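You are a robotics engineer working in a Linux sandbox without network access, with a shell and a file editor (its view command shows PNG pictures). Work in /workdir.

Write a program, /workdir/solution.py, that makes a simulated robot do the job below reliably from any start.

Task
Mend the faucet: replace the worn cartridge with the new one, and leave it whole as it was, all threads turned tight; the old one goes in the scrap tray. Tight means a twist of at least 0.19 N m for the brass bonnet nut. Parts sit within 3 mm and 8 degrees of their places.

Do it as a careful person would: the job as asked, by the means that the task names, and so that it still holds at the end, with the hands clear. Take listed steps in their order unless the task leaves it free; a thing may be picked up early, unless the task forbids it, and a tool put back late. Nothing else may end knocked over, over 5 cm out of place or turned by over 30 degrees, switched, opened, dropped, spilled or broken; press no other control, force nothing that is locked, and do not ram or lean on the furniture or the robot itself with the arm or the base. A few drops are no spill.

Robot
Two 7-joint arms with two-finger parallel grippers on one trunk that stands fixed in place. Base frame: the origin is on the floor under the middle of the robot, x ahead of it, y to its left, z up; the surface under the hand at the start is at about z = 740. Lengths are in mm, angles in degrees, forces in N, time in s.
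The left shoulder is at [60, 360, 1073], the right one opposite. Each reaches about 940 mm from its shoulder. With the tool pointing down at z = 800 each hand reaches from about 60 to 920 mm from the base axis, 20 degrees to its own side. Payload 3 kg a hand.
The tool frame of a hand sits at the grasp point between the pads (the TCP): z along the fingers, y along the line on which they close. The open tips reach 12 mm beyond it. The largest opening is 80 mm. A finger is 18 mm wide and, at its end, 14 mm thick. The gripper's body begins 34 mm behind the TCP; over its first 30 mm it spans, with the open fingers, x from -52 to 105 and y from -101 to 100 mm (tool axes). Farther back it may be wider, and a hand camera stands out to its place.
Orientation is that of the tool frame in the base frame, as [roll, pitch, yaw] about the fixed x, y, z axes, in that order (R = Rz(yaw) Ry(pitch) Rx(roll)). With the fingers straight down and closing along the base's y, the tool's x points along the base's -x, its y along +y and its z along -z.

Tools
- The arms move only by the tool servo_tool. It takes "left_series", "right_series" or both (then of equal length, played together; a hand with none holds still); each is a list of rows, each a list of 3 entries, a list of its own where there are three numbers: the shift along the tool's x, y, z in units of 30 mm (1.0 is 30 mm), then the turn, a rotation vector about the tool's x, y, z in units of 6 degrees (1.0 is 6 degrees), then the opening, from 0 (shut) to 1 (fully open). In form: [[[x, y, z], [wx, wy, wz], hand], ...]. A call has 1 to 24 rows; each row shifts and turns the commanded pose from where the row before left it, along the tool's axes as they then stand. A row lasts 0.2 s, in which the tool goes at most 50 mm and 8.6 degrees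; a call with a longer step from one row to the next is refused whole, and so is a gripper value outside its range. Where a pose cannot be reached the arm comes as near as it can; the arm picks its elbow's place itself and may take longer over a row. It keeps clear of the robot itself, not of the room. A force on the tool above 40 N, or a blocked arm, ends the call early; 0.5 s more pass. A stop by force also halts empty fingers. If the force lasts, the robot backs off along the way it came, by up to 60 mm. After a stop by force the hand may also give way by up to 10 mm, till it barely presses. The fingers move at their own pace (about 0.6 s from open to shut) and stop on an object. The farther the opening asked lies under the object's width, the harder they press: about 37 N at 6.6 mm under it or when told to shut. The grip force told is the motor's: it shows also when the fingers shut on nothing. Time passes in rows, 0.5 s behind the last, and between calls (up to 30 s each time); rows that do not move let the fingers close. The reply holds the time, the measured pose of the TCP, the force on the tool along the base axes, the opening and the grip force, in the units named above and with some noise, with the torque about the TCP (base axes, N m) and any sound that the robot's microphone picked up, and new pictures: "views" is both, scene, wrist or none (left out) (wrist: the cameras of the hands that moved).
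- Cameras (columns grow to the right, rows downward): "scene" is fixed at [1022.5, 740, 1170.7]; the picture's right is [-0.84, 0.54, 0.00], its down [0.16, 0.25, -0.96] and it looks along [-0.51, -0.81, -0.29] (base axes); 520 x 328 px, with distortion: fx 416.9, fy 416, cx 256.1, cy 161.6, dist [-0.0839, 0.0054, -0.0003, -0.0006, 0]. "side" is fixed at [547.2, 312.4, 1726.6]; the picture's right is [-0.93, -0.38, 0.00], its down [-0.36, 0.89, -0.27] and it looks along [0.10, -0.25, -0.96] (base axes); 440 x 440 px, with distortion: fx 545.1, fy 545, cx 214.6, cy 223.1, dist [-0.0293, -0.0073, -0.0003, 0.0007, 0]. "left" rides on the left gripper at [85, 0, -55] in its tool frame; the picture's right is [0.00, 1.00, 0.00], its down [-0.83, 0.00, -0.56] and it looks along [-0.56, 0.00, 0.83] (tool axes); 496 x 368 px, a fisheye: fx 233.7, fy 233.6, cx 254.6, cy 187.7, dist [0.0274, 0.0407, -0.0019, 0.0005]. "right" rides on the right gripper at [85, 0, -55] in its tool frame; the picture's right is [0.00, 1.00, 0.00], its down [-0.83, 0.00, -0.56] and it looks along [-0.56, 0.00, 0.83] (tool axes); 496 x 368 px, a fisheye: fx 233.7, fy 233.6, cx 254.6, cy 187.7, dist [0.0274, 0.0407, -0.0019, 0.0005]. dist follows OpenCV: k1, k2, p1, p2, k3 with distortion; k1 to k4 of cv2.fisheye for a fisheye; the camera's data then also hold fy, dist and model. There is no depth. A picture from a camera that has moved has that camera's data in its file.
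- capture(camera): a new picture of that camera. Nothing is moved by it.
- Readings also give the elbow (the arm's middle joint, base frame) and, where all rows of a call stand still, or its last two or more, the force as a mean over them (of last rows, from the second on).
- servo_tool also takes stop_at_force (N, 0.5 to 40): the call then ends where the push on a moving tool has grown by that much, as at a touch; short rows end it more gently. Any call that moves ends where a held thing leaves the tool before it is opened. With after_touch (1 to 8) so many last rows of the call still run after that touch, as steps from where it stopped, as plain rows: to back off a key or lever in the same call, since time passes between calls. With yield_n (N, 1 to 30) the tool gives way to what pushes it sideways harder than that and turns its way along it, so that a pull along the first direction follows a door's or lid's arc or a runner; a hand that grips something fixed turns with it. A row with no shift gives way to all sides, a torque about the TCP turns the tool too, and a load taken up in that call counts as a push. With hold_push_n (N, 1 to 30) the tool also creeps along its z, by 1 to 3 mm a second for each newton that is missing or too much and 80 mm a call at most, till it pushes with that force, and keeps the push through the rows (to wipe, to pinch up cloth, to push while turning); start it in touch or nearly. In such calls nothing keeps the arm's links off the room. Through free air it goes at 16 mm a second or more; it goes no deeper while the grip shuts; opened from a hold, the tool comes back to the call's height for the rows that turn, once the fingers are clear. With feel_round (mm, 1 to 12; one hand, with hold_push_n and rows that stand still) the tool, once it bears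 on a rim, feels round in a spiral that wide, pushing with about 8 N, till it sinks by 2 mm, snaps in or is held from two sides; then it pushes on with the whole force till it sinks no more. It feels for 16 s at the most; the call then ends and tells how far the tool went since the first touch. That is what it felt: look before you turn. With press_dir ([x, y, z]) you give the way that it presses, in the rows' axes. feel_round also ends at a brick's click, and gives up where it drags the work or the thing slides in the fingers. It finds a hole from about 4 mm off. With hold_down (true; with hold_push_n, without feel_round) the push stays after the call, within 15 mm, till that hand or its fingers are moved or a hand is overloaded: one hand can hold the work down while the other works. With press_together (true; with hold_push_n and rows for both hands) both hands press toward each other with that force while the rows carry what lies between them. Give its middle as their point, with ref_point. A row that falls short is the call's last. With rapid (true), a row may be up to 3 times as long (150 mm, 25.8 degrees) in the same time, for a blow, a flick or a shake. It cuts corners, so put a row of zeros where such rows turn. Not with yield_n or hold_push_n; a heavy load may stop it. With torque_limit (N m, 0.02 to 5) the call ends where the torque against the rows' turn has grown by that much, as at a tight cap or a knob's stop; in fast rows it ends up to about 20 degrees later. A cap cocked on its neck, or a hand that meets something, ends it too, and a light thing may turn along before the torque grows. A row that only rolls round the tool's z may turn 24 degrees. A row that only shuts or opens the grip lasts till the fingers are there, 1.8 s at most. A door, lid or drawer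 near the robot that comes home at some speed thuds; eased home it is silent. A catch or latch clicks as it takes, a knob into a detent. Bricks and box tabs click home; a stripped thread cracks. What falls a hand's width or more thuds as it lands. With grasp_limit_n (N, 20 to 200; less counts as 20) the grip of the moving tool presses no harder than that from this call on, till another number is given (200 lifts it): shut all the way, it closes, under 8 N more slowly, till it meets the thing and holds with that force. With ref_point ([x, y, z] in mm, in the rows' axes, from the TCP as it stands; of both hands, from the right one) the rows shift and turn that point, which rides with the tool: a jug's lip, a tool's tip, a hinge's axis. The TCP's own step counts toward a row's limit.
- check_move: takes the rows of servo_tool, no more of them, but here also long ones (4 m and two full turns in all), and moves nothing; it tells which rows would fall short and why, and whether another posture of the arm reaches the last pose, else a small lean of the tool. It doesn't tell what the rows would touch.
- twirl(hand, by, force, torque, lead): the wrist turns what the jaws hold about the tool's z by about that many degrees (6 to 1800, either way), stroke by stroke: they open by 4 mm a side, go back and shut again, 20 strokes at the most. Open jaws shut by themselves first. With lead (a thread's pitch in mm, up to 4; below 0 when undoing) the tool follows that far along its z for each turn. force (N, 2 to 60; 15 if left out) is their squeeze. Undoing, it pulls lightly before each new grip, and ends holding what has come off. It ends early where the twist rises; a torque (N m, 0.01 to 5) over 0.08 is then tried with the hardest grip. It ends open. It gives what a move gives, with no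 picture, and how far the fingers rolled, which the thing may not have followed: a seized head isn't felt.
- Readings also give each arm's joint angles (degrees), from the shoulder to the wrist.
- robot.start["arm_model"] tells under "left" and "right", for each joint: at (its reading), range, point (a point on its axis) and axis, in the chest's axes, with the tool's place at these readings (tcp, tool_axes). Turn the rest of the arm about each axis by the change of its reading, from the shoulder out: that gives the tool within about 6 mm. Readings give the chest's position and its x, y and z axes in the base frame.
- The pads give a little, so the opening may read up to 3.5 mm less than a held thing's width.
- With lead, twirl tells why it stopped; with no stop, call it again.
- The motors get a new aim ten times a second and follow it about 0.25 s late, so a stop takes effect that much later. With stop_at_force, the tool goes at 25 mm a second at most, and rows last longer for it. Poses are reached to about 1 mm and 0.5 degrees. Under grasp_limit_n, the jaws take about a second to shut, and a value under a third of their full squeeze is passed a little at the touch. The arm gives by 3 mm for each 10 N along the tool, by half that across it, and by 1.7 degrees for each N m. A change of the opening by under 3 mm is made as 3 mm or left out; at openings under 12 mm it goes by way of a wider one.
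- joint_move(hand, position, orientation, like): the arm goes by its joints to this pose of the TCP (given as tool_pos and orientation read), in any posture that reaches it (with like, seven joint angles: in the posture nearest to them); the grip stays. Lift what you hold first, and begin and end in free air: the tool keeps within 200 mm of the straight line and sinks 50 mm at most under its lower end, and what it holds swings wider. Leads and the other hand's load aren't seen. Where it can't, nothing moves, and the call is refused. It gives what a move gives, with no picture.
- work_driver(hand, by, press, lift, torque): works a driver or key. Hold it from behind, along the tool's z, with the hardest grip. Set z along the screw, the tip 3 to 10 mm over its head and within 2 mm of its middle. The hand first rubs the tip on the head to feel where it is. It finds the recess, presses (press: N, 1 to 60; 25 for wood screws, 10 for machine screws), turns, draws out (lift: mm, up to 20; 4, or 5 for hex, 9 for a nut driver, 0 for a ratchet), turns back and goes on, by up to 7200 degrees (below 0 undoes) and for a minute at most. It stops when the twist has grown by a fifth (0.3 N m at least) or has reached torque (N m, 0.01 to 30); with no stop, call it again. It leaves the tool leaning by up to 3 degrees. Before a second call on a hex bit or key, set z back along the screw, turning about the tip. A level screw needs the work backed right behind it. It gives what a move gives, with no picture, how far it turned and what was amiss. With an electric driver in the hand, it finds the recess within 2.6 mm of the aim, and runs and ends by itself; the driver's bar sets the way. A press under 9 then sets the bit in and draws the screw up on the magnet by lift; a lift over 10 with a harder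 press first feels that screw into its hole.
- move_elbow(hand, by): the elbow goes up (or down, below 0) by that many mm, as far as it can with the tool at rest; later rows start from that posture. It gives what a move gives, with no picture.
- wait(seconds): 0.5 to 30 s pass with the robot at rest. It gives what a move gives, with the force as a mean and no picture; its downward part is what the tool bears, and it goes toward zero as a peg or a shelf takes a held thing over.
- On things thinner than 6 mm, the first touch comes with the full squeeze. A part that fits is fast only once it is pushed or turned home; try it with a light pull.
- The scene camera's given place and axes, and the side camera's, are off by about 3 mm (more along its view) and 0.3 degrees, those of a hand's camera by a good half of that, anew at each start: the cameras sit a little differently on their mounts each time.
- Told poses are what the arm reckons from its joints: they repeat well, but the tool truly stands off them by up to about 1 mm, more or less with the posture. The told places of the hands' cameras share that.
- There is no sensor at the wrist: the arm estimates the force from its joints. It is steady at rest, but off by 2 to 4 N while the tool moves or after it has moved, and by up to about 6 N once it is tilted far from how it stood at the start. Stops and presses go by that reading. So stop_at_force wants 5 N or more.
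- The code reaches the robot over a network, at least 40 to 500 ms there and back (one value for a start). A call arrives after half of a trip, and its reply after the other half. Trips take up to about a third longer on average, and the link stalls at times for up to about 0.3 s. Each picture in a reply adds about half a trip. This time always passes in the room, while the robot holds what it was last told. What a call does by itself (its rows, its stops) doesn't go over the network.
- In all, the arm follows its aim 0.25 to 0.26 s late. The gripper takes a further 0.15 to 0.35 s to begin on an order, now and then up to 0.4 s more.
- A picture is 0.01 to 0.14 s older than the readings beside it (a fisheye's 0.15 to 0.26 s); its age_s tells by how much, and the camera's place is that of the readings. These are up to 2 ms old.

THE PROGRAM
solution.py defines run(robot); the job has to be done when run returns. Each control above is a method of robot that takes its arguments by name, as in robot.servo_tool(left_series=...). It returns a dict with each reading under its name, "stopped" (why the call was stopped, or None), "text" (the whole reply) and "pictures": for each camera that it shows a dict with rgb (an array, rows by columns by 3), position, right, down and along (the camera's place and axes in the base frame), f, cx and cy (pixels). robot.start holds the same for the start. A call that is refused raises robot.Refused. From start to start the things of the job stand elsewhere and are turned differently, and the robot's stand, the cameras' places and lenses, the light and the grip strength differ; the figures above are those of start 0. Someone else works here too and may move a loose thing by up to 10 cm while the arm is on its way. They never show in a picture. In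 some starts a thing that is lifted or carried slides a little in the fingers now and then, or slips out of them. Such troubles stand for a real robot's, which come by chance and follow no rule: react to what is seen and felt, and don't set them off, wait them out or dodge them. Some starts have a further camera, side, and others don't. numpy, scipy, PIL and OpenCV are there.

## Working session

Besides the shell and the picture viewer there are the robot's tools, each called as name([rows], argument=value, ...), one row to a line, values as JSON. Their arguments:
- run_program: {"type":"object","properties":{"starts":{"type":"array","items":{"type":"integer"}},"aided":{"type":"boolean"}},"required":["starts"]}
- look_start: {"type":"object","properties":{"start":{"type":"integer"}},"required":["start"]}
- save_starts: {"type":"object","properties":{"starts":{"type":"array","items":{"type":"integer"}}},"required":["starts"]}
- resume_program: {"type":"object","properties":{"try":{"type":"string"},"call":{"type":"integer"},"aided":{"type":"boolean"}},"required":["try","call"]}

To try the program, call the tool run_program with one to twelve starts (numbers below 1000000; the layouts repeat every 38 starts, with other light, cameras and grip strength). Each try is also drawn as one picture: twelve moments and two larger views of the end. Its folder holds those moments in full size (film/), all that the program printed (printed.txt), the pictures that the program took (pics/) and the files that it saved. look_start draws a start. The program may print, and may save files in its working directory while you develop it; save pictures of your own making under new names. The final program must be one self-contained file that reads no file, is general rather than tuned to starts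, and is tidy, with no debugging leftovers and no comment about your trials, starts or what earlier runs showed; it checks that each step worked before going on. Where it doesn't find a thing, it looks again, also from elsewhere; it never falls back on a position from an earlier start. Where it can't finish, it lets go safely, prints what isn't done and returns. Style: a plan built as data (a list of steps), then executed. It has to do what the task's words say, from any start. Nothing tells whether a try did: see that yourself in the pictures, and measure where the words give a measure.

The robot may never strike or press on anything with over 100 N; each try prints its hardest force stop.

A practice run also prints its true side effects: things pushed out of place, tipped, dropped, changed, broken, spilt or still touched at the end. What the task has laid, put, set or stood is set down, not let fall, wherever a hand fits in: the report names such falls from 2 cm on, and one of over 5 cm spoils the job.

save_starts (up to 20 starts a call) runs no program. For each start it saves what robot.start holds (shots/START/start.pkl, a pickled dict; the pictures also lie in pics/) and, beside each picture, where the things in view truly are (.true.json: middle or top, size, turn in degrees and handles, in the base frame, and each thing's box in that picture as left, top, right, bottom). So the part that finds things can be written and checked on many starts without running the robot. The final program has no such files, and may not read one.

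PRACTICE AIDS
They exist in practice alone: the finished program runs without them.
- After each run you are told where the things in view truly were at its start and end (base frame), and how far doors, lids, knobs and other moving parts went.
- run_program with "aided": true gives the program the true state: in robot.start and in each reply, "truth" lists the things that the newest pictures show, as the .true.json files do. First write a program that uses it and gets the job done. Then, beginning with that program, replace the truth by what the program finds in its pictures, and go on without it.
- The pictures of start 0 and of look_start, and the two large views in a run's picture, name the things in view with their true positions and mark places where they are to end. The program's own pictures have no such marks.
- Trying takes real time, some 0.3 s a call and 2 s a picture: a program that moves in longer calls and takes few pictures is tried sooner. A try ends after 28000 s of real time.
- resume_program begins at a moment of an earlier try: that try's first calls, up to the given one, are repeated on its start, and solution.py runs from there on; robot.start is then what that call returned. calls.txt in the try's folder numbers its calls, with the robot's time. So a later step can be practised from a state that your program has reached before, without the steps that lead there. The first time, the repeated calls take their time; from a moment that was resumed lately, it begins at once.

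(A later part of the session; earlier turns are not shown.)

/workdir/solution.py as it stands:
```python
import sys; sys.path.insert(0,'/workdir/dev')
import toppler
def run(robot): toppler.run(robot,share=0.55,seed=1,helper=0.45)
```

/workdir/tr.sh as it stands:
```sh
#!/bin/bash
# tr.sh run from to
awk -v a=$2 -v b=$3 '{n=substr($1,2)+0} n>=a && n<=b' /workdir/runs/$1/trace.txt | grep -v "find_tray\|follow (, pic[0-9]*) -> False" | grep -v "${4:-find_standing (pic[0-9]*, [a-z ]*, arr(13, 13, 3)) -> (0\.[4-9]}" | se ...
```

```bash
cd /workdir && cp dev/core_v15.py solution.py && sed -n 1,330p dev/core_v15.py
```

```text
"""Mends the faucet: strips it, swaps the cartridge and builds it up again.

One arm does the work and its hand camera does the seeing. Lengths are in mm and angles in
degrees. A hand's heading is the bearing along which its camera looks; a part's yaw equals
the spout's bearing when the part sits in the faucet.
"""
from collections import namedtuple
from copy import copy
from functools import lru_cache
from itertools import combinations, product

import cv2
import numpy as np
from scipy.ndimage import map_coordinates, maximum_filter1d
from scipy.optimize import least_squares, minimize
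from scipy.spatial.transform import Rotation

BENCH_Z, TRAY_Z, PLATE_Z, MOUTH_Z = 740.0, 744.0, 757.0, 820.0
GUARD_Z = 835.0  # under this height the hand feels its way
CARRY_Z = 775.0  # the foot of a carried part clears the tray and all that lies flat
TRAVEL_Z = 935.0  # a hand with its load clears the faucet
HIGH_Z = 1050.0  # a hand clears the leaflet
IDLE_Z = 1280.0  # the other hand passes under it
CRAMPED = 580.0  # nearer to the shoulder than this, a turning wrist swings the elbow far out
WRIST = 207.0  # how far it is behind the TCP
WRIST_PLAY = 140.0  # how far it may turn from the middle of its range
STEEP = 25.0  # a hand that leans more than this comes straight down, not along its fingers
UP = np.array([0.0, 0.0, 1.0])
UPRIGHT = 0.985  # the cosine of the most that a standing part may seem to tilt
STILL = [0, 0, 0], [0, 0, 0]  # a row's shift and turn
CAMERA_POSE = "position", "right", "down", "along"

# Rounded boxes in the tool frame that go on toward the wrist: from x, to x, half y, rounding, lower end.
FINGERS = [(-8, 8, 13, 1, 12), (-8, 8, 24, 3, -6)]  # when shut
BODY = [(-9, 9, 91, 10, -34), (-15, 15, 91, 10, -48), (-22, 22, 91, 10, -72), (0, 0, 50, 52, -100),
        (-50, -30, 14, 4, -43), (30, 55, 4, 4, -78), (55, 80, 4, 4, -68), (78, 108, 14, 4, -48)]
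HULL = (-32, 85, 81, 20, -34)  # round the body and its camera, with room to spare

# A tint is log(red / green) and log(green / blue); a colour is a range of each.
GREY = np.array([0.11, 0.14])  # the tint that the gripper's body is given in every camera
RED = (0.55, 9), (-9, 0.7)
BLUE = (-9, -0.05), (-9, -0.1)
BRASS = (0, 0.6), (0.65, 9)
CHROME = (-0.3, 0.35), (-0.3, 0.45)
BROWN = (0, 0.55), (0.1, 0.75)
WOOD = (0.1, 0.38), (0.27, 0.55)

Part = namedtuple("Part", [
    "name", "radius", "height", "colour",
    "seat", "entry",  # the height of its foot when it is home, and where it meets its guide
    "slack", "push",  # how far over its seat it may rest, and the force that takes it home
    "grip", "width",  # where the jaws take it, over its foot, and their gap there
    "jaw_step", "skew",  # the turn from one way of gripping it to the next, and how far the jaws may be off it
    "waists",  # where else they may take it when it has fallen over
    "rights",  # the tilt from which it falls back onto its foot
    "profile",  # (radius, height) of the corners of its section
    "rims",  # (radius, height, first, last angle from the camera's side) of the edges that show upright
    "sides",  # (radius, from, to height) of the walls that show beside the jaws
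    "skin"])  # (radius, height) at which its colour shows

LEVER = Part("lever", 23, 42, CHROME, seat=861, entry=876, slack=6, push=12, grip=21, width=44.7, jaw_step=180, skew=16,
             waists=(6, 2.5), rights=40, profile=((5, 0), (22.5, 0), (22.5, 24), (17.8, 28), (0, 28), (0, 15), (5, 15)),
             rims=((17.8, 28, 0, 180), (22.5, 24, 0, 180), (22.5, 0, 0, 65)), sides=((22.5, 1, 12),), skin=(13, 28))
DOME = Part("dome", 28, 48, CHROME, seat=810, entry=854, slack=8, push=26, grip=38, width=54.8, jaw_step=15, skew=0,
            waists=(31, 15), rights=33,
            profile=((27, 0), (28, 0), (28, 44.5), (24.8, 48), (13.5, 48), (13.5, 45), (26, 45)),
            rims=((13.5, 48, 0, 180), (24.8, 48, 0, 180), (28, 44.5, 0, 180), (28, 0, 0, 65)),
            sides=((28, 1, 28),), skin=(19, 48))
NUT = Part("nut", 25, 42, BRASS, seat=812, entry=840, slack=7.5, push=0, grip=32, width=47.6, jaw_step=15, skew=0,
           waists=(27, 14), rights=33,
           profile=((20.5, 0), (24.8, 0), (24.8, 39), (23.7, 41), (12.5, 41), (12.5, 37), (20.5, 37)),
           rims=((12.5, 41, 0, 180), (23.7, 41, 0, 180), (24.8, 0, 0, 65)), sides=((24.8, 1, 22),), skin=(18, 41))
RING = Part("ring", 17, 9, RED, seat=840, entry=851, slack=4, push=0, grip=14.5, width=32.7, jaw_step=15, skew=0,
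            waists=(6.5, 2), rights=60, profile=((12, 0), (17, 0), (17, 8.3), (12, 8.3)),
            rims=((12, 8.3, 0, 180), (17, 8.3, 0, 180), (17, 0, 0, 65), (12, 0, 115, 180)), sides=(), skin=(14.5, 8.3))
NEW = Part("new cartridge", 20, 74, BLUE, seat=802, entry=820, slack=11, push=26, grip=64, width=9, jaw_step=90,
           skew=40, waists=(30, 14), rights=19,
           profile=((0, 0), (17.3, 0), (17.3, 38), (11.8, 38), (11.8, 48.5), (5.3, 48.5), (5.3, 74), (0, 74)),
           rims=((17.3, 0.5, 0, 65), (17.3, 38, 0, 110), (11.8, 48.5, 0, 90), (11.8, 38, 0, 65)),
           sides=((17.3, 1, 38), (11.8, 40, 48)), skin=(17.3, 28))
WORN = NEW._replace(name="worn cartridge", colour=BROWN)

TRAY_HALF, TRAY_HEIGHT, PLATE_HALF = np.array([55.0, 42.5]), 25.0, np.array([70.0, 50.0])
SPOUT_RADIUS, HANDLE_LENGTH = 10.0, 92.0
# The middle lines of the faucet's trunk, of its spout and of the lever's handle.
TRUNK = np.array([[0, 0, 777], [0, 0, 825]])
SPOUT = np.array([[30, 0, 788], [88, 0, 806], [148, 0, 821], [163, 0, 822], [178, 0, 811], [184, 0, 790]])
HANDLE = np.linspace([22, 0, 20.7], [90, 0, 35.4], 18)
DOTS = {"red": (1.6, 7, 28.1), "blue": (1.6, -7, 28.1)}  # on the lever's cap
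SCREWS = [(u, v, PLATE_Z) for u in (-57, 57) for v in (-37, 37)]

# The share of a part's outline that has to show: to be worth a look, to be worth a grasp when nothing
# better is seen, to count at its known place, and to count anywhere.
GLIMPSED, LIKELY, FOUND, SURE = 0.2, 0.24, 0.33, 0.53
# N m: what a loose nut may read, what has to show for a tight one, and what only the thread's end bears.
FREE_TWIST, TIGHT, FULL_TWIST = 0.11, 0.26, 0.85
FIRM_PUSH = 35.0  # N
CARRY_STEP, TURN_STEP = 10.0, 7.5  # in a row

Place = namedtuple("Place", "foot yaw")
Pose = namedtuple("Pose", "middle axes")  # of a part that may lie any way
# How a part sits in the jaws: its foot from the TCP, the lean at which it is upright, its yaw from the heading.
Hold = namedtuple("Hold", "part offset pitch yaw width")
# How a fallen part hangs in the jaws: its pose in the tool frame, and the lean and height at which it is let down.
Catch = namedtuple("Catch", "part pose lean height width")


class Mishap(Exception):
    """A step went wrong and may be tried again."""


class Unseen(Mishap):
    """A whole search came to nothing."""


# ---------------------------------------------------------------- geometry

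def wrap(angle):
    return (angle + 180.0) % 360.0 - 180.0


def along(angle):
    """Level unit vectors with these bearings."""
    angle = np.radians(angle)
    return np.stack([np.cos(angle), np.sin(angle), np.zeros_like(angle)], -1)


def bearing(vector):
    return np.degrees(np.arctan2(vector[..., 1], vector[..., 0]))


def span(vector):
    """Length as seen from above."""
    return np.hypot(vector[..., 0], vector[..., 1])


def unit(vector):
    return vector / (np.linalg.norm(vector, axis=-1, keepdims=True) + 1e-9)


def at_height(point, z):
    return np.array([point[0], point[1], z], float)


def upright_axes(yaw, lean=0.0):
    """Axes turned by yaw, with the lower end swung toward that bearing by lean."""
    yaw, lean = np.broadcast_arrays(yaw, np.radians(lean))
    ahead, cos, sin = along(yaw), np.cos(lean)[..., None], np.sin(lean)[..., None]
    return np.stack([ahead * cos + UP * sin, along(yaw + 90), UP * cos - ahead * sin], -1)


def tool_axes(heading, lean=0.0):
    return upright_axes(heading, lean) * [-1, 1, -1]


def way_up(heading, lean):
    """How a hand in this posture goes when it rises by one millimetre."""
    back = upright_axes(heading, lean * (np.abs(lean) < STEEP))[..., 2]
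    return back / back[..., 2:]


def middle_height(part):
    return max(z for _, z in part.profile) / 2


def standing(part, place):
    return Pose(place.foot + middle_height(part) * UP, upright_axes(place.yaw))


def extent(part, height, tilt):
    """How far the part, tilted so, reaches under the point at that height on its axis."""
    (radius, z), tilt = np.transpose(part.profile), np.radians(tilt)[..., None]
    return (radius * np.abs(np.sin(tilt)) + (height - z) * np.cos(tilt)).max(-1)


def hand_extent(lean):
    """How high the TCP has to stay over the bench, for the finger tips and for the gripper's body."""
    sin, cos = np.abs(np.sin(np.radians(lean))), np.cos(np.radians(lean))
    return np.maximum(12 * cos + 9 * sin + 1.5, np.where(lean > 0, 98, 53) * sin - 45 * cos + 9)


def way_through(corners, step, turn):
    """Poses of a hand, at most step mm and turn degrees apart, on the straight lines from corner to corner."""
    legs = [corners[:1]]
    for a, b in zip(corners, corners[1:]):
        moves, turns = (np.linalg.norm(share, axis=-1).max() for share in np.split(b - a, [3], -1))
        legs.append(np.linspace(a, b, int(np.ceil(max(moves / step, turns / turn, 1))) + 1)[1:])
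    return np.concatenate(legs)


def in_batches(function, *arrays, size=8000):
    results = [function(*(a[at:at + size] for a in arrays)) for at in range(0, len(arrays[0]), size)]
    return np.concatenate(results) if results else np.zeros(0, bool)


def placed(points, place):
    """Points of a thing's own frame in the base frame."""
    return np.asarray(points, float) @ upright_axes(place.yaw).T + place.foot


def grid(centre, half, pitch):
    steps = np.arange(-(half // pitch), half // pitch + 1) * pitch
    x, y = np.meshgrid(steps, steps)
    return np.dstack([x, y, np.zeros_like(x)]) + centre


def circle(radius, z, count=16):
    return radius * along(np.arange(count) * 360 / count) + z * UP


def dotted(corners):
    """Points at most 8 mm apart on the line through these corners."""
    return np.concatenate([np.linspace(a, b, int(np.linalg.norm(b - a) / 8) + 1, endpoint=False)
                           for a, b in zip(corners, corners[1:])] + [corners[-1:]])


def rectangle(half, z, count=13):
    x, y = np.meshgrid(*np.linspace(-half, half, count).T)
    rim = np.pad(np.zeros((count - 2, count - 2), bool), 1, constant_values=True)
    return np.column_stack([x[rim], y[rim], np.full(rim.sum(), z)])


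def inside(points, place, half):
    return (np.abs((points - place.foot) @ upright_axes(place.yaw))[..., :2] < half).all(-1)


# ---------------------------------------------------------------- pictures

def tint_of(rgb):
    return -np.diff(np.log(np.float32(rgb) + 4), axis=-1)


class Picture:
    """A camera's picture, freed of its colour cast by the pixels given as grey."""

    def __init__(self, data, grey, mount=np.zeros(6)):
        self.rgb = data["rgb"]
        self.focal = np.array([data["f"], data.get("fy", data["f"])])
        self.centre = np.array([data["cx"], data["cy"]])
        self.dist = np.array(data.get("dist", np.zeros(5)), float)
        self.fisheye = data.get("model") == "fisheye"
        place, *axes = (np.array(data[name], float) for name in CAMERA_POSE)
        u, _, vt = np.linalg.svd(axes)
        self.told = place, u @ vt
        self.remount(mount)

        smooth = cv2.GaussianBlur(self.rgb.astype(np.float32), (0, 0), 0.7)
        self.tint = tint_of(smooth) + np.float32(GREY - np.median(tint_of(grey), (0, 1)))
        self.features = {"red": self.tint[..., 0], "blue": -self.tint.sum(2), "grey": -self.tint[..., 1]}

        # Edge directions as doubled angles, so that dark-to-light and light-to-dark agree, and where they are hidden.
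        level = cv2.GaussianBlur(smooth.mean(2), (0, 0), 3)[..., None] + 25
        slope = (cv2.Sobel(smooth, -1, 1, 0) + 1j * cv2.Sobel(smooth, -1, 0, 1)) / (8 * level)
        edges = (slope ** 2).sum(2)
        edges /= cv2.dilate(np.abs(edges), np.ones((3, 3))) + 0.025 ** 2
        self.edges = np.dstack([edges.real, edges.imag, np.zeros(edges.shape)]).astype(np.float32)

        # The part of a hand camera's picture that the gripper leaves free.
        x, y = np.moveaxis((np.dstack(np.indices(self.rgb.shape[:2])[::-1]) - self.centre) / self.focal, 2, 0)
        fingers = (y > 0.22) & (np.abs(x) > 0.3) & (np.abs(x) < 0.31 + 1.4 * y)
        self.clear = np.float32((np.hypot(x, y) < 1.15) & (y < 0.52) & ~fingers)

    def remount(self, mount):
        """Corrects the told pose of the camera by a shift and a turn in its own axes."""
        place, axes = self.told
        self.place = place + mount[:3] @ axes
        self.axes = Rotation.from_rotvec(mount[3:], degrees=True).as_matrix() @ axes

    def fisheye_radius(self, angle):
        return angle * np.polyval([*self.dist[3::-1], 1], angle * angle)

    def project(self, points):
        q = (np.asarray(points, float) - self.place) @ self.axes.T
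        if self.fisheye:
            r = span(q) + 1e-9
            scale = self.fisheye_radius(np.minimum(np.arctan2(r, q[..., 2]), 1.5)) / r
            return q[..., :2] * scale[..., None] * self.focal + self.centre
        flat = np.clip(q[..., :2] / np.maximum(q[..., 2:], 1e-3), -1.2, 1.2)
        scale = np.polyval([self.dist[1], self.dist[0], 1], span(flat) ** 2)
        return flat * scale[..., None] * self.focal + self.centre

    def rays(self, pixels):
        flat = (pixels - self.centre) / self.focal
        radius, table = span(flat) + 1e-9, np.linspace(0, 1.5, 300)
        angle = np.interp(radius, self.fisheye_radius(table), table)
        return np.column_stack([flat * (np.sin(angle) / radius)[:, None], np.cos(angle)]) @ self.axes

    def sample(self, image, points):
        """The image's values at a two-dimensional array of points."""
        return cv2.remap(np.asarray(image, np.float32), self.project(points).astype(np.float32), None, cv2.INTER_CUBIC)

    def shows(self, points):
        return self.sample(self.clear, points.reshape(-1, 1, 3)).reshape(points.shape[:-1]) > 0.9

    def behind(self, faucet):
        """The picture with what the faucet covers marked as hidden."""
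        other = copy(self)
        other.edges = self.edges.copy()
        for line, radius in ((SPOUT, SPOUT_RADIUS + 1), (TRUNK, DOME.radius)):
            for point in placed(dotted(line), faucet):
                size = radius * self.focal[0] / np.linalg.norm(point - self.place) + 1.5
                cv2.circle(other.edges, np.int32(self.project(point).round()), round(size), (0, 0, 1), -1)
        return other

    def edge_score(self, outline, feet, axes):
        """For each pose, the share of the outline that lies along edges of the picture; hidden pieces count less."""
        points, ahead = (feet[:, None] + ends @ np.swapaxes(axes, -1, -2) for ends in outline)
        way, edges = (self.project(ahead) - self.project(points)) @ [1, 1j], self.sample(self.edges, points)
        match = (edges @ [1, -1j, 0] * -(way / (np.abs(way) + 1e-9)) ** 2).real
        return match.mean(1) / (1 - 0.7 * edges[..., 2].mean(1))


def has_colour(tint, colour):
    low, high = np.transpose(colour)
    return ((tint > low) & (tint < high)).all(-1)


def outline(part, distance=85.0, spacing=6.0):
    """Short pieces of the part's visible edges, for a camera that far off toward +x."""
    points, ways = [], []
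    for radius, z, first, last in part.rims:
        angles = np.outer([1, -1], np.arange(first + spacing / 2, last, spacing)).ravel()
        points.append(radius * along(angles) + z * UP)
        ways.append(along(angles + 90))
    for (radius, low, high), sign in product(part.sides, (1, -1)):
        heights = np.arange(low, high, spacing / 3)[:, None]
        points.append(radius * along(sign * np.degrees(np.arccos(radius / max(distance, radius)))) + heights * UP)
        ways.append(np.ones_like(heights) * UP)
    points = np.concatenate(points)
    return points, points + 0.1 * np.concatenate(ways)
```

```bash
cd /workdir && ./tr.sh 088_start30 835 890 | cut -c1-220
```

```text
[835]    mv6 t3428.3 [534.2, 96.5, 935.5] [-179.8, -0.1, 138.2] F[-0.3, -1.1, 0.3] Tz-0.1 g79.8   
[836]    mv4 t3429.9 [502.2, 128.4, 934.6] [-179.8, -0.1, 137.7] F[-0.8, -1.5, 0.8] Tz0.17 g79.8   
[838]    mv14 t3434.0 [502.1, 64.3, 934.4] [179.6, 0.2, -136.3] F[-2.2, 0.0, 0.2] Tz0.0 g79.8   
[840]    mv14 t3438.0 [565.1, 63.8, 934.8] [-180.0, -0.1, -49.9] F[-1.8, -1.2, 0.4] Tz0.12 g79.8   
[842]    mv15 t3442.2 [566.5, 127.5, 934.9] [179.9, -0.1, 43.7] F[-1.5, -2.6, -0.3] Tz0.13 g79.8   
[843] find_lying ((pic837, pic839, pic841, pic843), nut, (0, 18, 90, 162, 180)) -> (0.38, Pose([521.82 131.96 765.18] tilt90 top>-70 x[ 0.01 -0.    1.  ])) 1.8s
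[843] > tip (, nut, Pose([521.82 131.96 765.18] tilt90 top>-70 x[ 0.01 -0.    1.  ]))
[843] best_pose (, nut, 10) -> ([524.18 125.24 768.06], 108.00, 12) 1.2s
[843] lying_grasp (, nut, Pose([521.82 131.96 765.18] tilt90 top>-70 x[ 0.01 -0.    1.  ])) -> (([524.18 125.24 768.06], 108.00, 12), Catch(nut,[-6.37  0.17  4.3 ],up[ 0.98 -0.03 -0.2 ],lean-56,h36.1,
[844]    mv17 t3450.8 [535.0, 91.3, 935.3] [180.0, 12.1, -71.8] F[0.3, -0.2, 0.3] Tz-0.04 g65.8   
[845]    mv3 t3452.1 [530.0, 108.9, 847.6] [180.0, 12.1, -71.8] F[-1.6, -1.4, 1.6] Tz-0.12 g65.8   
[846]    mv21 t3457.1 [524.4, 125.3, 768.5] [-180.0, 12.1, -72.3] F[1.4, -2.2, 1.0] Tz0.2 g65.8 {'saf': 7}  
[847]    mv1 t3458.8 [524.3, 125.3, 768.5] [-180.0, 12.1, -72.3] F[1.3, -2.2, 0.7] Tz0.19 g47.6   
[847] > let_down ()
[848]    check_move None every row is in reach
[848] best_pose (, nut, 20) -> ([521.92  96.12 776.08], 160.00, -56.00)
[849]    mv23 t3465.3 [521.8, 96.1, 820.8] [179.9, -56.2, -20.3] F[-3.6, -2.0, 1.4] Tz0.54 g47.6   [(-168.0, 812.0)]
[850] find_standing (pic850, lever) -> (0.19, [521.2   -7.93 736.39])
[850] find_standing (pic850, lever) -> (0.51, [526.38  -9.85 740.  ])
[851]    mv10 t3469.1 [521.6, 96.6, 786.1] [179.9, -56.1, -19.8] F[-4.0, -0.9, 1.9] Tz0.69 g47.6 {'saf': 7} STOP row 10 : force [(-168.0, 777.0)]
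[852]    mv2 t3470.4 [521.7, 96.6, 786.1] [179.8, -56.1, -19.8] F[-4.4, -1.2, 2.3] Tz0.67 g47.6 {'saf': 7} STOP row 2 : force [(-168.0, 777.0)]
[852] PRINT While trying to unscrew the nut: something is in the way of the hand.
[852] > let_down ()
[853]    check_move None every row is in reach
[853] best_pose (, nut, 20) -> ([522.04  71.99 776.08], 100.00, -56.00)
[854]    mv24 t3477.3 [521.5, 72.2, 821.1] [-179.9, -28.0, -79.6] F[-1.6, -0.7, -0.5] Tz0.33 g47.6   [(143.0, 813.0)]
[855]    mv5 t3479.1 [521.7, 72.0, 820.4] [179.5, -56.1, -79.6] F[-2.6, -1.0, 1.0] Tz0.45 g47.6   [(132.0, 812.0)]
[856] find_standing (pic856, lever) -> (0.18, [521.35  -8.17 736.39])
[856] find_standing (pic856, lever) -> (0.51, [526.66  -9.14 740.  ])
[856] follow (, pic856) -> True
[857]    check_move None every row is in reach
[857] best_pose (, nut, 20) -> ([522.04  71.99 776.08], 100.00, -56.00)
[858]    mv19 t3485.6 [521.9, 72.2, 820.3] [-179.7, -56.0, -80.2] F[-2.6, -0.7, 0.3] Tz0.68 g47.6   [(132.0, 812.0)]
[860]    mv10 t3488.9 [521.7, 72.7, 792.4] [-179.8, -55.9, -80.1] F[-1.5, -2.1, 2.1] Tz0.41 g47.6 {'saf': 7} STOP row 10 : force [(132.0, 784.0)]
[861]    mv3 t3490.2 [521.6, 72.9, 792.3] [-179.7, -55.9, -80.2] F[-2.0, -1.6, 1.6] Tz0.41 g47.6 {'saf': 7} STOP row 3 : force [(132.0, 784.0)]
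[861] PRINT While trying to unscrew the nut: something is in the way of the hand.
[861] > let_down ()
[862]    check_move None every row is in reach
[862] best_pose (, nut, 20) -> ([522.04  71.99 776.08], 100.00, -56.00)
[863]    mv21 t3496.2 [521.8, 72.2, 820.6] [179.8, -56.0, -79.7] F[-2.4, -1.0, -0.5] Tz0.64 g47.6   [(132.0, 812.0)]
[865]    mv10 t3499.5 [521.6, 72.6, 792.3] [179.8, -56.0, -79.7] F[-0.9, -0.2, 3.1] Tz0.4 g47.6 {'saf': 7} STOP row 9 : force [(132.0, 784.0)]
[866]    mv3 t3500.8 [521.7, 73.1, 792.2] [179.8, -56.0, -79.7] F[-1.1, -0.4, 3.6] Tz0.44 g47.6 {'saf': 7} STOP row 3 : force [(132.0, 784.0)]
[866] PRINT While trying to unscrew the nut: something is in the way of the hand.
[866] > let_down ()
[867]    check_move None every row is in reach
[867] best_pose (, nut, 20) -> ([521.92  96.12 776.08], 160.00, -56.00)
[868]    mv24 t3507.7 [522.0, 96.6, 820.4] [-179.8, -35.0, -20.2] F[-3.1, -2.3, -0.6] Tz0.44 g47.6   [(-161.0, 812.0)]
[869]    mv4 t3509.3 [521.6, 96.6, 819.9] [-179.9, -56.1, -20.4] F[-5.0, -1.9, 1.4] Tz0.65 g47.6   [(-168.0, 811.0)]
[871]    mv10 t3513.0 [521.7, 96.6, 785.6] [-179.8, -56.1, -19.9] F[-4.4, -0.6, 3.0] Tz0.59 g47.6 {'saf': 7} STOP row 10 : force [(-168.0, 777.0)]
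[872]    mv1 t3514.2 [521.9, 96.6, 785.6] [-179.9, -56.1, -19.9] F[-4.6, -0.7, 3.3] Tz0.55 g47.6 {'saf': 7} STOP row 1 : force [(-168.0, 777.0)]
[872] PRINT While trying to unscrew the nut: something is in the way of the hand.
[872] > let_down ()
[873]    check_move None right hand would fall short: row 16, 17, 18 (row 16: the arm is stretched; short by 9.0 mm and 0.0 degrees; another posture of the arm reaches the last pose)
[874]    check_move None every row is in reach
[874] best_pose (, nut, 20) -> ([545.82 119.79 776.08], -20.00, -56.00)
[875]    mv24 t3521.5 [533.5, 108.1, 820.3] [-179.9, -0.2, -109.6] F[-2.4, -0.8, -0.2] Tz0.04 g47.6   [(140.0, 814.0)]
[876]    mv22 t3526.7 [545.1, 120.0, 820.5] [179.7, -56.0, 160.6] F[1.6, -2.4, 0.4] Tz-0.31 g47.6   [(12.0, 812.0)]
[878]    mv10 t3530.1 [545.6, 119.7, 782.1] [179.7, -55.9, 160.1] F[0.2, -1.3, 2.2] Tz-0.39 g47.6 {'saf': 7}  [(12.0, 774.0)]
[879]    mv8 t3532.4 [546.5, 120.4, 776.0] [179.9, -55.6, 160.0] F[1.1, -1.5, 2.9] Tz-0.51 g47.6 {'saf': 7} STOP row 8 : force [(12.0, 768.0)]
[880]    mv1 t3533.8 [545.7, 119.8, 776.0] [-179.8, -56.1, 159.7] F[1.3, -0.4, 1.5] Tz-0.37 g59.6   
[881]    mv6 t3535.8 [545.6, 119.8, 775.9] [-179.8, -56.1, 159.7] F[1.2, -0.3, 1.6] Tz-0.38 g59.6   
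[882]    mv17 t3538.2 [562.2, 111.7, 788.8] [180.0, -56.0, 159.8] F[0.0, -0.7, 0.9] Tz-0.39 g59.6   
[882] PRINT While trying to unscrew the nut: the arm was stopped (out of reach).
[882] > stand_up (, nut)
[882] > locate (, nut)
[883]    mv5 t3540.0 [563.2, 109.9, 934.4] [179.9, -56.1, 159.3] F[-0.4, -1.5, 0.8] Tz-0.56 g59.6   
[884]    mv8 t3542.6 [562.8, 111.9, 934.6] [179.9, -0.3, 159.6] F[-0.7, -0.9, -0.5] Tz0.22 g59.6   
[885]    mv5 t3544.3 [513.7, 151.9, 934.7] [-179.7, 0.1, 138.5] F[0.4, -2.5, 0.3] Tz-0.02 g59.6   
[887]    mv14 t3548.3 [513.5, 87.8, 934.9] [179.6, 0.1, -135.1] F[-2.3, -1.3, 1.2] Tz0.05 g59.6   
[889]    mv14 t3552.4 [577.8, 87.8, 935.2] [179.9, -0.2, -49.0] F[-1.7, -1.6, -0.2] Tz0.11 g59.6   
```

```bash
cd /workdir && sed -n 330,760p dev/core_v15.py
```

```text
    return points, points + 0.1 * np.concatenate(ways)


def polish(score, starts):
    """Climbs from each start to the top of score; gives the highest top and where it is."""
    tops = [minimize(lambda x: -score(x[None])[0], start, method="Nelder-Mead",
                     options={"initial_simplex": start + 0.6 * np.eye(len(start) + 1, len(start), -1),
                              "xatol": 0.03, "fatol": 2e-3}) for start in starts]
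    best = min(tops, key=lambda top: top.fun)
    return -best.fun, best.x


def distinct_best(scores, points, apart, count):
    """The indices of the best scores whose points lie apart."""
    for _ in range(count):
        best = scores.argmax()
        scores = np.where(np.linalg.norm(points - points[best], axis=1) < apart, -1, scores)
        yield best


def find_standing(picture, part, feet):
    """The score and the foot of the part standing upright near one of these feet."""
    def facing(feet):
        return upright_axes(bearing(picture.place - feet))

    def coloured(feet):
        skin = part.skin[0] * along(np.array([-50.0, -25, 0, 25, 50])) + part.skin[1] * UP
        tint = picture.sample(picture.tint, feet[:, None] + skin @ np.swapaxes(facing(feet), 1, 2))
        return has_colour(np.median(tint, 1), part.colour) & tint.any(2).all(1)

    feet = feet.reshape(-1, 3)
    feet = feet[in_batches(coloured, feet)]
    if not len(feet):
        return 0.0, None
    rough, tops = outline(part, spacing=15.0), []
    scores = in_batches(lambda some: picture.edge_score(rough, some, facing(some)), feet)
    for foot in feet[list(distinct_best(scores, feet, 1.2, 6))]:
        fine, axes = outline(part, span(picture.place - foot)), facing(foot)
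        score, shift = polish(lambda xy: picture.edge_score(fine, foot + xy @ np.eye(2, 3), axes), [np.zeros(2)])
        tops.append((score, foot + [*shift, 0]))
    return max(tops, key=lambda top: top[0])


@lru_cache(None)
def silhouette(part, angle, spacing):
    """Short pieces of the edges, about the part's middle, that show from that far off its axis toward +x."""
    profile, middle = np.array(part.profile, float), middle_height(part) * UP
    eye, points, ways = middle + 240 * upright_axes(180.0, angle)[:, 2], [], []
    for (radius, z), (next_radius, next_z) in zip(profile, np.roll(profile, -1, 0)):
        angles = np.linspace(0, 360, round(2 * np.pi * radius / spacing), endpoint=False)
        points.append(radius * along(angles) + z * UP)
        ways.append(along(angles + 90))
        for sign in (1, -1) if next_radius == radius < eye[0] else ():
            heights = np.arange(z + spacing / 2, next_z, spacing)[:, None]
            points.append(radius * along(sign * np.degrees(np.arccos(radius / eye[0]))) + heights * UP)
            ways.append(np.ones_like(heights) * UP)
    points, ways = np.concatenate(points), np.concatenate(ways)
    sight = unit(eye - points)
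    paths = np.float32(10 * (points[:, None] + sight[:, None] * np.arange(1.5, 80, 0.5)[:, None]))
    section = cv2.fillPoly(np.zeros((800, 300), np.uint8), [np.int32(10 * profile + [0, 5])], 1)
    hidden = cv2.remap(cv2.erode(section, np.ones((5, 5))), span(paths), paths[..., 2] + 5, cv2.INTER_NEAREST).any(1)
    shown = ~hidden & (np.abs((sight * ways).sum(1)) < 0.85)
    return points[shown] - middle, points[shown] - middle + 0.1 * ways[shown]


def handle_scores(picture, middles, axes):
    """For each pose of the lever, the share of its handle that shows as a grey stripe."""
    line = middles[:, None] + (HANDLE[3:-1] - middle_height(LEVER) * UP) @ np.swapaxes(axes, 1, 2)
    across = unit(np.cross(line[:, -1] - line[:, 0], picture.place - middles))
    half = np.linalg.norm(np.einsum("ni,nij->nj", across, axes) * [0, 8, 4], axis=1)[:, None]

    def tinge(aside):
        return np.abs(picture.sample(picture.features["grey"], line + (aside * across)[:, None]) + 0.1)

    left, right = (tinge(side * (half + 3)) - tinge(side * (half - 3)) for side in (1, -1))
    return np.tanh(np.maximum(left + right + 2 * np.minimum(left, right), 0) / 0.4).mean(1)


def pose_scores(pictures, part, middles, axes, spacing, with_handle=False):
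    """For each pose, the share of the part's edges that shows in the pictures which have it in view."""
    total, views, ups = 0, 0.5, axes[:, :, 2]
    for picture in pictures:
        sight = unit(picture.place - middles)
        cos = (sight * ups).sum(1)
        ahead = unit(sight - cos[:, None] * ups)
        facing, angles = np.stack([ahead, np.cross(ups, ahead), ups], -1), np.round(np.degrees(np.arccos(cos)) / 5) * 5
        shown, scores = picture.shows(middles), np.zeros(len(middles))
        for angle in np.unique(angles[shown]):
            some = shown & (angles == angle)
            scores[some] = picture.edge_score(silhouette(part, angle, spacing), middles[some], facing[some])
        if with_handle:
            scores *= 0.5 + 0.7 * handle_scores(picture, middles, axes)
        total, views = total + scores * shown, views + shown
    return total / views


def colour_shares(pictures, part, probes):
    """For each picture and each row of probes, the share that has the part's colour; -1 where they are out of view."""
    return np.array([np.where(p.shows(probes.mean(1)), has_colour(p.sample(p.tint, probes), part.colour).mean(1), -1)
                     for p in pictures])


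def find_lying(pictures, part, ground, tilts):
    """The score and the pose of the part that rests near one of these points, with about one of these tilts."""
    def coloured(ground):
        probes = ground[:, None] + circle(0.75 * part.radius, min(part.radius, part.height), 8)
        return colour_shares(pictures, part, probes).max(0) > 0.45

    def posed(x):
        return middle + 2 * x[:, :3], start @ Rotation.from_rotvec(5 * x[:, 3:], degrees=True).as_matrix()

    ground, centre = ground[in_batches(coloured, ground)], middle_height(part)
    if not len(ground):
        return 0.0, None
    yaws, tilts = np.array([(yaw, tilt) for tilt in tilts
                            for yaw in np.linspace(0, 360, round(23 * np.sin(np.radians(tilt))) + 1, False)]).T
    axes = upright_axes(yaws, tilts)
    overhang = centre * axes[:, :, 2] * [1, 1, 0] * (tilts < 90)[:, None]  # a part that leans has its foot there
    middles = (ground[:, None] + overhang + extent(part, centre, tilts)[:, None] * UP).reshape(-1, 3)
    axes, wall = np.tile(axes, (len(ground), 1, 1)), [circle(0.8 * part.radius, z - centre) for z in part.waists]
    scores, tops = in_batches(lambda *poses: pose_scores(pictures, part, *poses, 7.0), middles, axes), []
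    for best in distinct_best(scores, np.hstack([middles, 15 * axes[:, :, 2]]), 8, 10):
        middle, rolled = middles[best], axes[best] @ upright_axes(np.arange(0.0, 360.0, 2.0))
        fits = pose_scores(pictures, part, np.tile(middle, (len(rolled), 1)), rolled, 7.0, part is LEVER)
        start = rolled[fits.argmax()]
        score, x = polish(lambda x: pose_scores(pictures, part, *posed(x), 3.0, part is LEVER), [np.zeros(6)])
        pose = Pose(*(a[0] for a in posed(x[None])))
        shares = colour_shares(pictures, part, pose.middle + np.concatenate(wall)[None] @ pose.axes.T)
        tops.append((score * (np.sum(shares[shares >= 0] - 0.35) > 0), pose))
    return max(tops, key=lambda top: top[0])


def find_held(picture, hold, tcp, axes):
    """The score, the foot's offset from the TCP and the pitch of a part in the jaws."""
    level_axes, edges = axes * [-1, 1, -1], outline(hold.part)

    def offsets(x):
        return (x[:, :3] - hold.part.grip * UP) * [-1, -1, 1]

    def score(x):
        part_axes = level_axes @ upright_axes(0.0, -x[:, 3]) * [-1, -1, 1]
        feet = tcp + np.einsum("nij,nj->ni", part_axes, x[:, :3] - hold.part.grip * UP)
        sunk = np.abs(offsets(x)[:, 2] - hold.offset[2])
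        return picture.edge_score(edges, feet, part_axes) - 0.02 * np.minimum(sunk, 2)

    tries = np.array(list(product(np.arange(-7, 7.1, 0.7), [0], np.arange(-15.4, 7.1, 0.7),
                                  hold.pitch + np.arange(-14, 14.1, 1.0))))
    best, x = polish(score, tries[np.argsort(-score(tries))[:4]])
    return best, offsets(x[None])[0], x[3]


def dot_scores(picture, foot, axes):
    """How well each whole degree of yaw fits the line between the lever's red and blue dots."""
    cap = foot + axes[:, 2] * DOTS["red"][2]
    red, blue = (find_mark(picture, colour, cap, 12) for colour in DOTS)
    if red is None or blue is None or abs(span(red - blue) - 14) > 2.5:
        return np.zeros(360)
    return along(np.arange(360.0) + 90) @ (red - blue) / 14


def rib_scores(picture, foot, axes):
    """How well the new cartridge's rib stands out of its body for each whole degree of yaw."""
    rib = np.array(list(product([-2, 0, 2], [-19.2], [2, 8, 14, 20, 24])))
    points = rib @ np.swapaxes(upright_axes(np.arange(360.0)), 1, 2)
    eye = (picture.place - foot) @ axes
    sight = (points - eye) / (points[..., 2:] - eye[2])
    beside_body = np.all([span(eye + sight * (z - eye[2])) > 18.2 for z in range(0, 40, 2)], 0)
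    blue = picture.sample(picture.features["blue"], foot + points @ axes.T)
    return (np.clip(blue / 0.4, -1, 1) * beside_body).sum(1) / (beside_body.sum(1) + 1)


def peak_yaw(scores):
    """The middle of the highest hump of scores given for 0, 1, ... 359 degrees."""
    best = np.argmax(sum(np.roll(scores, shift) for shift in range(-8, 9)))
    near = np.arange(best - 25, best + 26)
    weights = np.maximum(scores[near % 360] - (scores[best] + np.median(scores)) / 2, 0) + 1e-9
    return np.average(near, weights=weights)


def rough_tray(pictures):
    points = grid([550, 0, BENCH_Z + 15], 900, 6.0)
    votes = sum(cv2.blur(p.sample(p.tint[..., 0] > 0.7, points), (13, 13)) for p in pictures)
    return at_height(points.reshape(-1, 3)[votes.argmax()], BENCH_Z)


def find_tray(pictures, centre, half, yaws=range(0, 180, 4)):
    """The score and the place of the red tray, at most half from centre."""
    pitch = 2.0
    points, near = grid(at_height(centre, BENCH_Z), half + 84, pitch), grid(np.zeros(3), 84, pitch)
    masks = [np.where(p.clear, has_colour(p.tint, RED), 0.4) for p in pictures]
    red = np.mean([np.minimum(*(p.sample(mask, points + z * UP) for z in (2, TRAY_HEIGHT - 2)))
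                   for p, mask in zip(pictures, masks)], 0)
    tops = []
    for yaw in yaws:
        floor, border = (inside(near, Place(np.zeros(3), yaw), TRAY_HALF + margin) for margin in (0, 14))
        border &= ~floor
        match = cv2.GaussianBlur(cv2.filter2D(red, -1, floor / floor.sum() - border / border.sum()), (0, 0), 1)
        match[span(points - centre) > half] = 0
        tops.append((match.max(), Place(points.reshape(-1, 3)[match.argmax()], yaw)))
    return max(tops, key=lambda top: top[0])


def blobs(image, radius):
    """How far each pixel stands above a ring around it."""
    size = round(radius)
    ring = cv2.circle(np.zeros((2 * size + 1, 2 * size + 1), np.uint8), (size, size), size, 1)
    image = cv2.GaussianBlur(image, (0, 0), radius / 5)
    return np.maximum(image - cv2.dilate(image, ring), 0)


def find_faucet(pictures, centre):
    """The score and the place of the faucet, by the dots on its lever and the screws in its plate."""
    pitch, small = 1.5, np.ones((3, 3))
    cap, plate = (grid(at_height(centre, z), 350, pitch) for z in (LEVER.seat + DOTS["red"][2], PLATE_Z))
    dots = [{colour: cv2.dilate(blobs(p.sample(p.features[colour], cap), 6 / pitch), small) for colour in DOTS}
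            for p in pictures]
    screws = 0
    for picture in pictures:
        grey = picture.sample(picture.features["grey"], plate)
        on_plate = cv2.blur(grey, (15, 15)) < -0.3
        screws += cv2.dilate(np.minimum(blobs(grey, 7.5 / pitch), 0.08) * on_plate, np.ones((5, 5)))

    def shifted(image, point, yaw):
        x, y, _ = upright_axes(yaw) @ point / pitch
        return cv2.warpAffine(image, np.float32([[1, 0, -x], [0, 1, -y]]), image.shape[::-1])

    tops = []
    for yaw in np.arange(0.0, 360.0, 5.0):
        pairs = (np.minimum(*(shifted(seen[colour], DOTS[colour], yaw) for colour in DOTS)) for seen in dots)
        match = sum(cv2.dilate(np.minimum(pair, 0.12), small) for pair in pairs)
        match = cv2.GaussianBlur(match * sum(np.sqrt(shifted(screws, screw, yaw)) for screw in SCREWS), (0, 0), 1)
        tops.append((match.max(), Place(at_height(cap.reshape(-1, 3)[match.argmax()], 0), yaw)))
    return max(tops, key=lambda top: top[0])


def find_mark(picture, colour, point, search):
    """Where a coloured dot or a grey screw shows near this point and at its height, or None."""
    pitch, size = 0.25, 7 if colour == "grey" else 5
    points = grid(point, search + 3 * size, pitch)
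    feature = picture.sample(picture.features[colour], points)
    contrast = cv2.GaussianBlur(feature, (0, 0), size / 4 / pitch) - cv2.GaussianBlur(feature, (0, 0), size / 2 / pitch)
    near = span(points - point) < search
    strength = contrast[near].max()
    if strength < (0.03 if colour == "grey" else 0.045):
        return None
    mark = np.average(points[near], 0, np.maximum(contrast[near] - 0.8 * strength, 0))
    if colour == "grey" and picture.sample(picture.features[colour], mark + circle(8, 0, 32)[None]).max() > -0.27:
        return None
    return mark


def measure_faucet(pictures, rough):
    """The faucet's exact place and the camera's mount, from the marks seen all round."""
    marks = [(colour, np.add(dot, LEVER.seat * UP)) for colour, dot in DOTS.items()]
    marks += [("grey", np.array(screw)) for screw in SCREWS]
    spread = np.array([2, 2, 2, 0.17, 0.17, 0.17, 10, 10, 5, 0.7, 0.5, 0.5])

    def faucet(x):
        return Place(rough.foot + [x[6], x[7], 0], rough.yaw + x[8])

    def where(x, colour, point):
        return placed(point + (colour != "grey") * x[9:], faucet(x))

    def misses(x):
        for picture in pictures:
            picture.remount(x[:6])
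        return np.concatenate([(p.project(where(x, *mark)) - pixel) / 0.3 for p, mark, pixel in seen] + [x / spread])

    x = np.zeros(12)
    for search in (8, 3):
        seen = [(p, mark, find_mark(p, mark[0], where(x, *mark), search)) for p, mark in product(pictures, marks)]
        seen = [(p, mark, p.project(point)) for p, mark, point in seen if point is not None]
        x = least_squares(misses, x, loss="soft_l1").x
        close = np.linalg.norm(misses(x)[:-12].reshape(-1, 2), axis=1) < 4
    if close.sum() < 12 or close.mean() < 0.7:
        raise Mishap("the marks on the faucet don't agree")
    return faucet(x), x[:6]


def find_free_bench(pictures, centre):
    """A grid of points, the room of the bench's own colour around each, and how far each is inside the bench's edge."""
    pitch = 3.0
    points = grid(at_height(centre, BENCH_Z), 420, pitch)
    near, (votes, views) = np.abs(span(points - centre) - 120) < 40, np.zeros((2, *points.shape[:2]))
    for picture in pictures:
        tint, seen = picture.sample(picture.tint, points), picture.sample(picture.clear, points) > 0.9
        wood = seen & near & has_colour(tint, WOOD)
        if wood.sum() > 100:
            votes += seen & (np.abs(tint - np.median(tint[wood], 0) - [0, 0.01]) < [0.08, 0.1]).all(2)
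            views += seen
    patches = cv2.connectedComponents(cv2.medianBlur(np.uint8((votes > 0.6 * views) & (views > 1)), 5))[1]
    if not patches[near].any():
        raise Mishap("no free bench is to be seen")
    free = np.uint8(patches == np.bincount(patches[near & (patches > 0)]).argmax())

    def depth(mask):
        return cv2.distanceTransform(np.pad(mask, 1), cv2.DIST_L2, 5)[1:-1, 1:-1] * pitch

    bench = cv2.fillConvexPoly(np.zeros_like(free), cv2.convexHull(cv2.findNonZero(free)), 1)
    inland = depth(bench) - cv2.distanceTransform(1 - bench, cv2.DIST_L2, 5) * pitch
    return points[::4, ::4], depth(free)[::4, ::4], inland[::4, ::4]


def find_leaflet(pictures, centre):
    """A point of the leaflet's sloping face and its normal, from its print; None if there is none."""
    sift, views, cloud = cv2.SIFT_create(contrastThreshold=0.015), [], [np.zeros((0, 3))]
    for picture in pictures:
        keys, looks = sift.detectAndCompute(cv2.cvtColor(picture.rgb, cv2.COLOR_RGB2GRAY), np.uint8(picture.clear))
        if len(keys) > 1:
            views.append((picture.place, picture.rays(cv2.KeyPoint_convert(keys)), looks))
    for (eye_a, rays_a, looks_a), (eye_b, rays_b, looks_b) in combinations(views, 2):
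        pairs = [best for best, second in cv2.BFMatcher().knnMatch(looks_a, looks_b, 2)
                 if best.distance < 0.8 * second.distance]
        a, b = rays_a[[pair.queryIdx for pair in pairs]], rays_b[[pair.trainIdx for pair in pairs]]
        normal = np.cross(a, b)
        spread = (normal ** 2).sum(1) + 1e-12
        far_a, far_b = ((np.cross(eye_b - eye_a, ray) * normal).sum(1) / spread for ray in (b, a))
        on_a, on_b = eye_a + a * far_a[:, None], eye_b + b * far_b[:, None]
        meet = (spread > 0.02) & (np.linalg.norm(on_a - on_b, axis=1) < 3)
        cloud.append(on_a[meet & (np.minimum(far_a, far_b) > 50)])
    cloud = np.concatenate(cloud)
    away = span(cloud - centre)
    cloud = cloud[(cloud[:, 2] > BENCH_Z + 30) & (cloud[:, 2] < HIGH_Z) & (away > 100) & (away < 480)]
    if len(cloud) < 20:
        return None
    a, b, c = cloud[np.random.default_rng(0).integers(len(cloud), size=(3, 2000))]
    normals = np.cross(b - a, c - a)
    normals /= np.linalg.norm(normals, axis=1, keepdims=True) + 1e-9
    on_face = np.abs(np.einsum("tpi,ti->tp", cloud - a[:, None], normals)) < 4
    face = cloud[on_face[np.argmax(on_face.sum(1) * (np.abs(np.abs(normals[:, 2]) - 0.5) < 0.2))]]
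    if len(face) < 20:
        return None
    normal = np.linalg.svd(face - face.mean(0), full_matrices=False)[2][2]
    return face.mean(0), normal * np.sign(normal[2])


# ---------------------------------------------------------------- the arm

class Arm:
    """Moves one hand to absolute poses: a position, a heading and a lean."""

    def __init__(self, robot, side):
        self.robot, self.side, self.reply = robot, side, robot.start
        self.sign = 1 if side == "left" else -1
        self.shoulder = np.add(robot.start["arm_model"][side]["point"][0], robot.start["chest position"])
        self.opening = float(self.reading("finger_gap"))
        self.aim_here()
        eye, *axes = (robot.start["pictures"][side][name] for name in CAMERA_POSE)
        self.camera = np.array([eye - self.pos, *axes]) @ self.reckoned[1]  # its pose in the tool frame
        self.mount = np.zeros(6)
        self.body_views = []  # the gripper's body, as the camera's pictures showed it
        self.idle_twists = []  # what the arm reads as a twist when there is none

    def reading(self, name):
        return np.array(self.reply[f"{self.side}_{name}"], float)

    def measured(self):
        """The position and the axes of the tool."""
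        axes = Rotation.from_euler("xyz", self.reading("orientation"), degrees=True).as_matrix()
        return self.reading("tool_pos"), axes

    def twist(self):
        return self.reading("torque")[2] - np.median(self.idle_twists[-80:])

    def held_up(self):
        """Whether the hand rests on something, short of its aim."""
        return self.reading("tool_pos")[2] > self.pos[2] + 1.4 and self.reading("wrist_force")[2] > 4.5

    def measured_pose(self):
        pos, axes = self.measured()
        rough = bearing(pos - self.shoulder) + self.sign * self.reading("joint angles")[6]
        return np.array([*pos, rough + wrap(bearing(axes[:, 1]) - 90 - rough), np.degrees(np.arcsin(-axes[2, 0]))])

    def aim_at(self, pose):
        self.pos, self.heading, self.lean = pose[:3], *pose[3:]
        self.reckoned = self.pos, tool_axes(self.heading, self.lean)  # where the rows so far put the tool

    def aim_here(self):
        self.aim_at(self.measured_pose())
        self.reckoned = self.measured()

    def mid_heading(self, pos):
        """The heading at which the wrist is in the middle of its range."""
        return bearing(pos - self.shoulder) - 45 * self.sign

    def wrist_turn(self, pos, heading):
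        return wrap(heading - self.mid_heading(pos))

    def spare_reach(self, pos, axes=tool_axes(0.0)):
        wrist = np.einsum("...i,...ij->...j", pos - self.shoulder, axes) - [0, 0, WRIST]
        return 718 - np.hypot(span(wrist) - 88, wrist[..., 2])

    def nearest_reachable(self, pos, spare, axes=tool_axes(0.0)):
        pos = np.array(pos, float)
        while (short := self.spare_reach(pos, axes) < spare).any():
            pos -= along(bearing(pos - self.shoulder)) * short[..., None]
        return pos

    def within_reach(self, poses):
        """The way through these poses, drawn in where a leaning hand that turns would swing its wrist too far out."""
        pos, axes = poses[..., :3], tool_axes(poses[..., 3], poses[..., 4])
        spare = np.minimum(self.spare_reach(pos, axes)[[0, -1]].min(0) - 0.5, 8)
        return np.concatenate([self.nearest_reachable(pos, spare, axes), poses[..., 3:]], -1)

    def row_to(self, pose):
        pos, axes = self.reckoned
        self.aim_at(pose)
        spin = Rotation.from_matrix(axes.T @ self.reckoned[1]).as_rotvec(degrees=True)
        return [*np.round([(self.pos - pos) @ axes / 30, spin / 6], 6).tolist(), min(self.opening / 80, 1.0)]

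    def servo(self, rows, **options):
        try:
            self.reply = self.robot.servo_tool(**{f"{self.side}_series": rows}, **options)
        except self.robot.Refused:
            self.aim_here()
            raise

    def move(self, pos=None, heading=None, lean=None, via=(), step=35.0, turn=TURN_STEP, rest=0, loaded=False, **stops):
        """Goes in rows of at most step mm and turn degrees; tells whether a stop that was asked for ended it.

        Half of what the tool ends off its aim is made up for in the next move, unless it is loaded.
        """
        start = np.array([*self.pos, self.heading, self.lean])
        end = np.array([*(self.pos if pos is None else pos), self.heading if heading is None else heading,
                        self.lean if lean is None else lean])
        poses, way = self.within_reach(way_through([start, *via, end] + [end] * rest, step, turn))[1:], end - start
        for some in np.split(poses, range(24, len(poses), 24)):
            self.servo([self.row_to(pose) for pose in some], **stops)
            stopped = self.reply["stopped"] or "out of reach" * ("out of reach" in self.reply["text"])
            if stopped and "asked" not in stopped and not ("its limit" in stopped and "stop_at_force" in stops):
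                if "blocked" in stopped:
```

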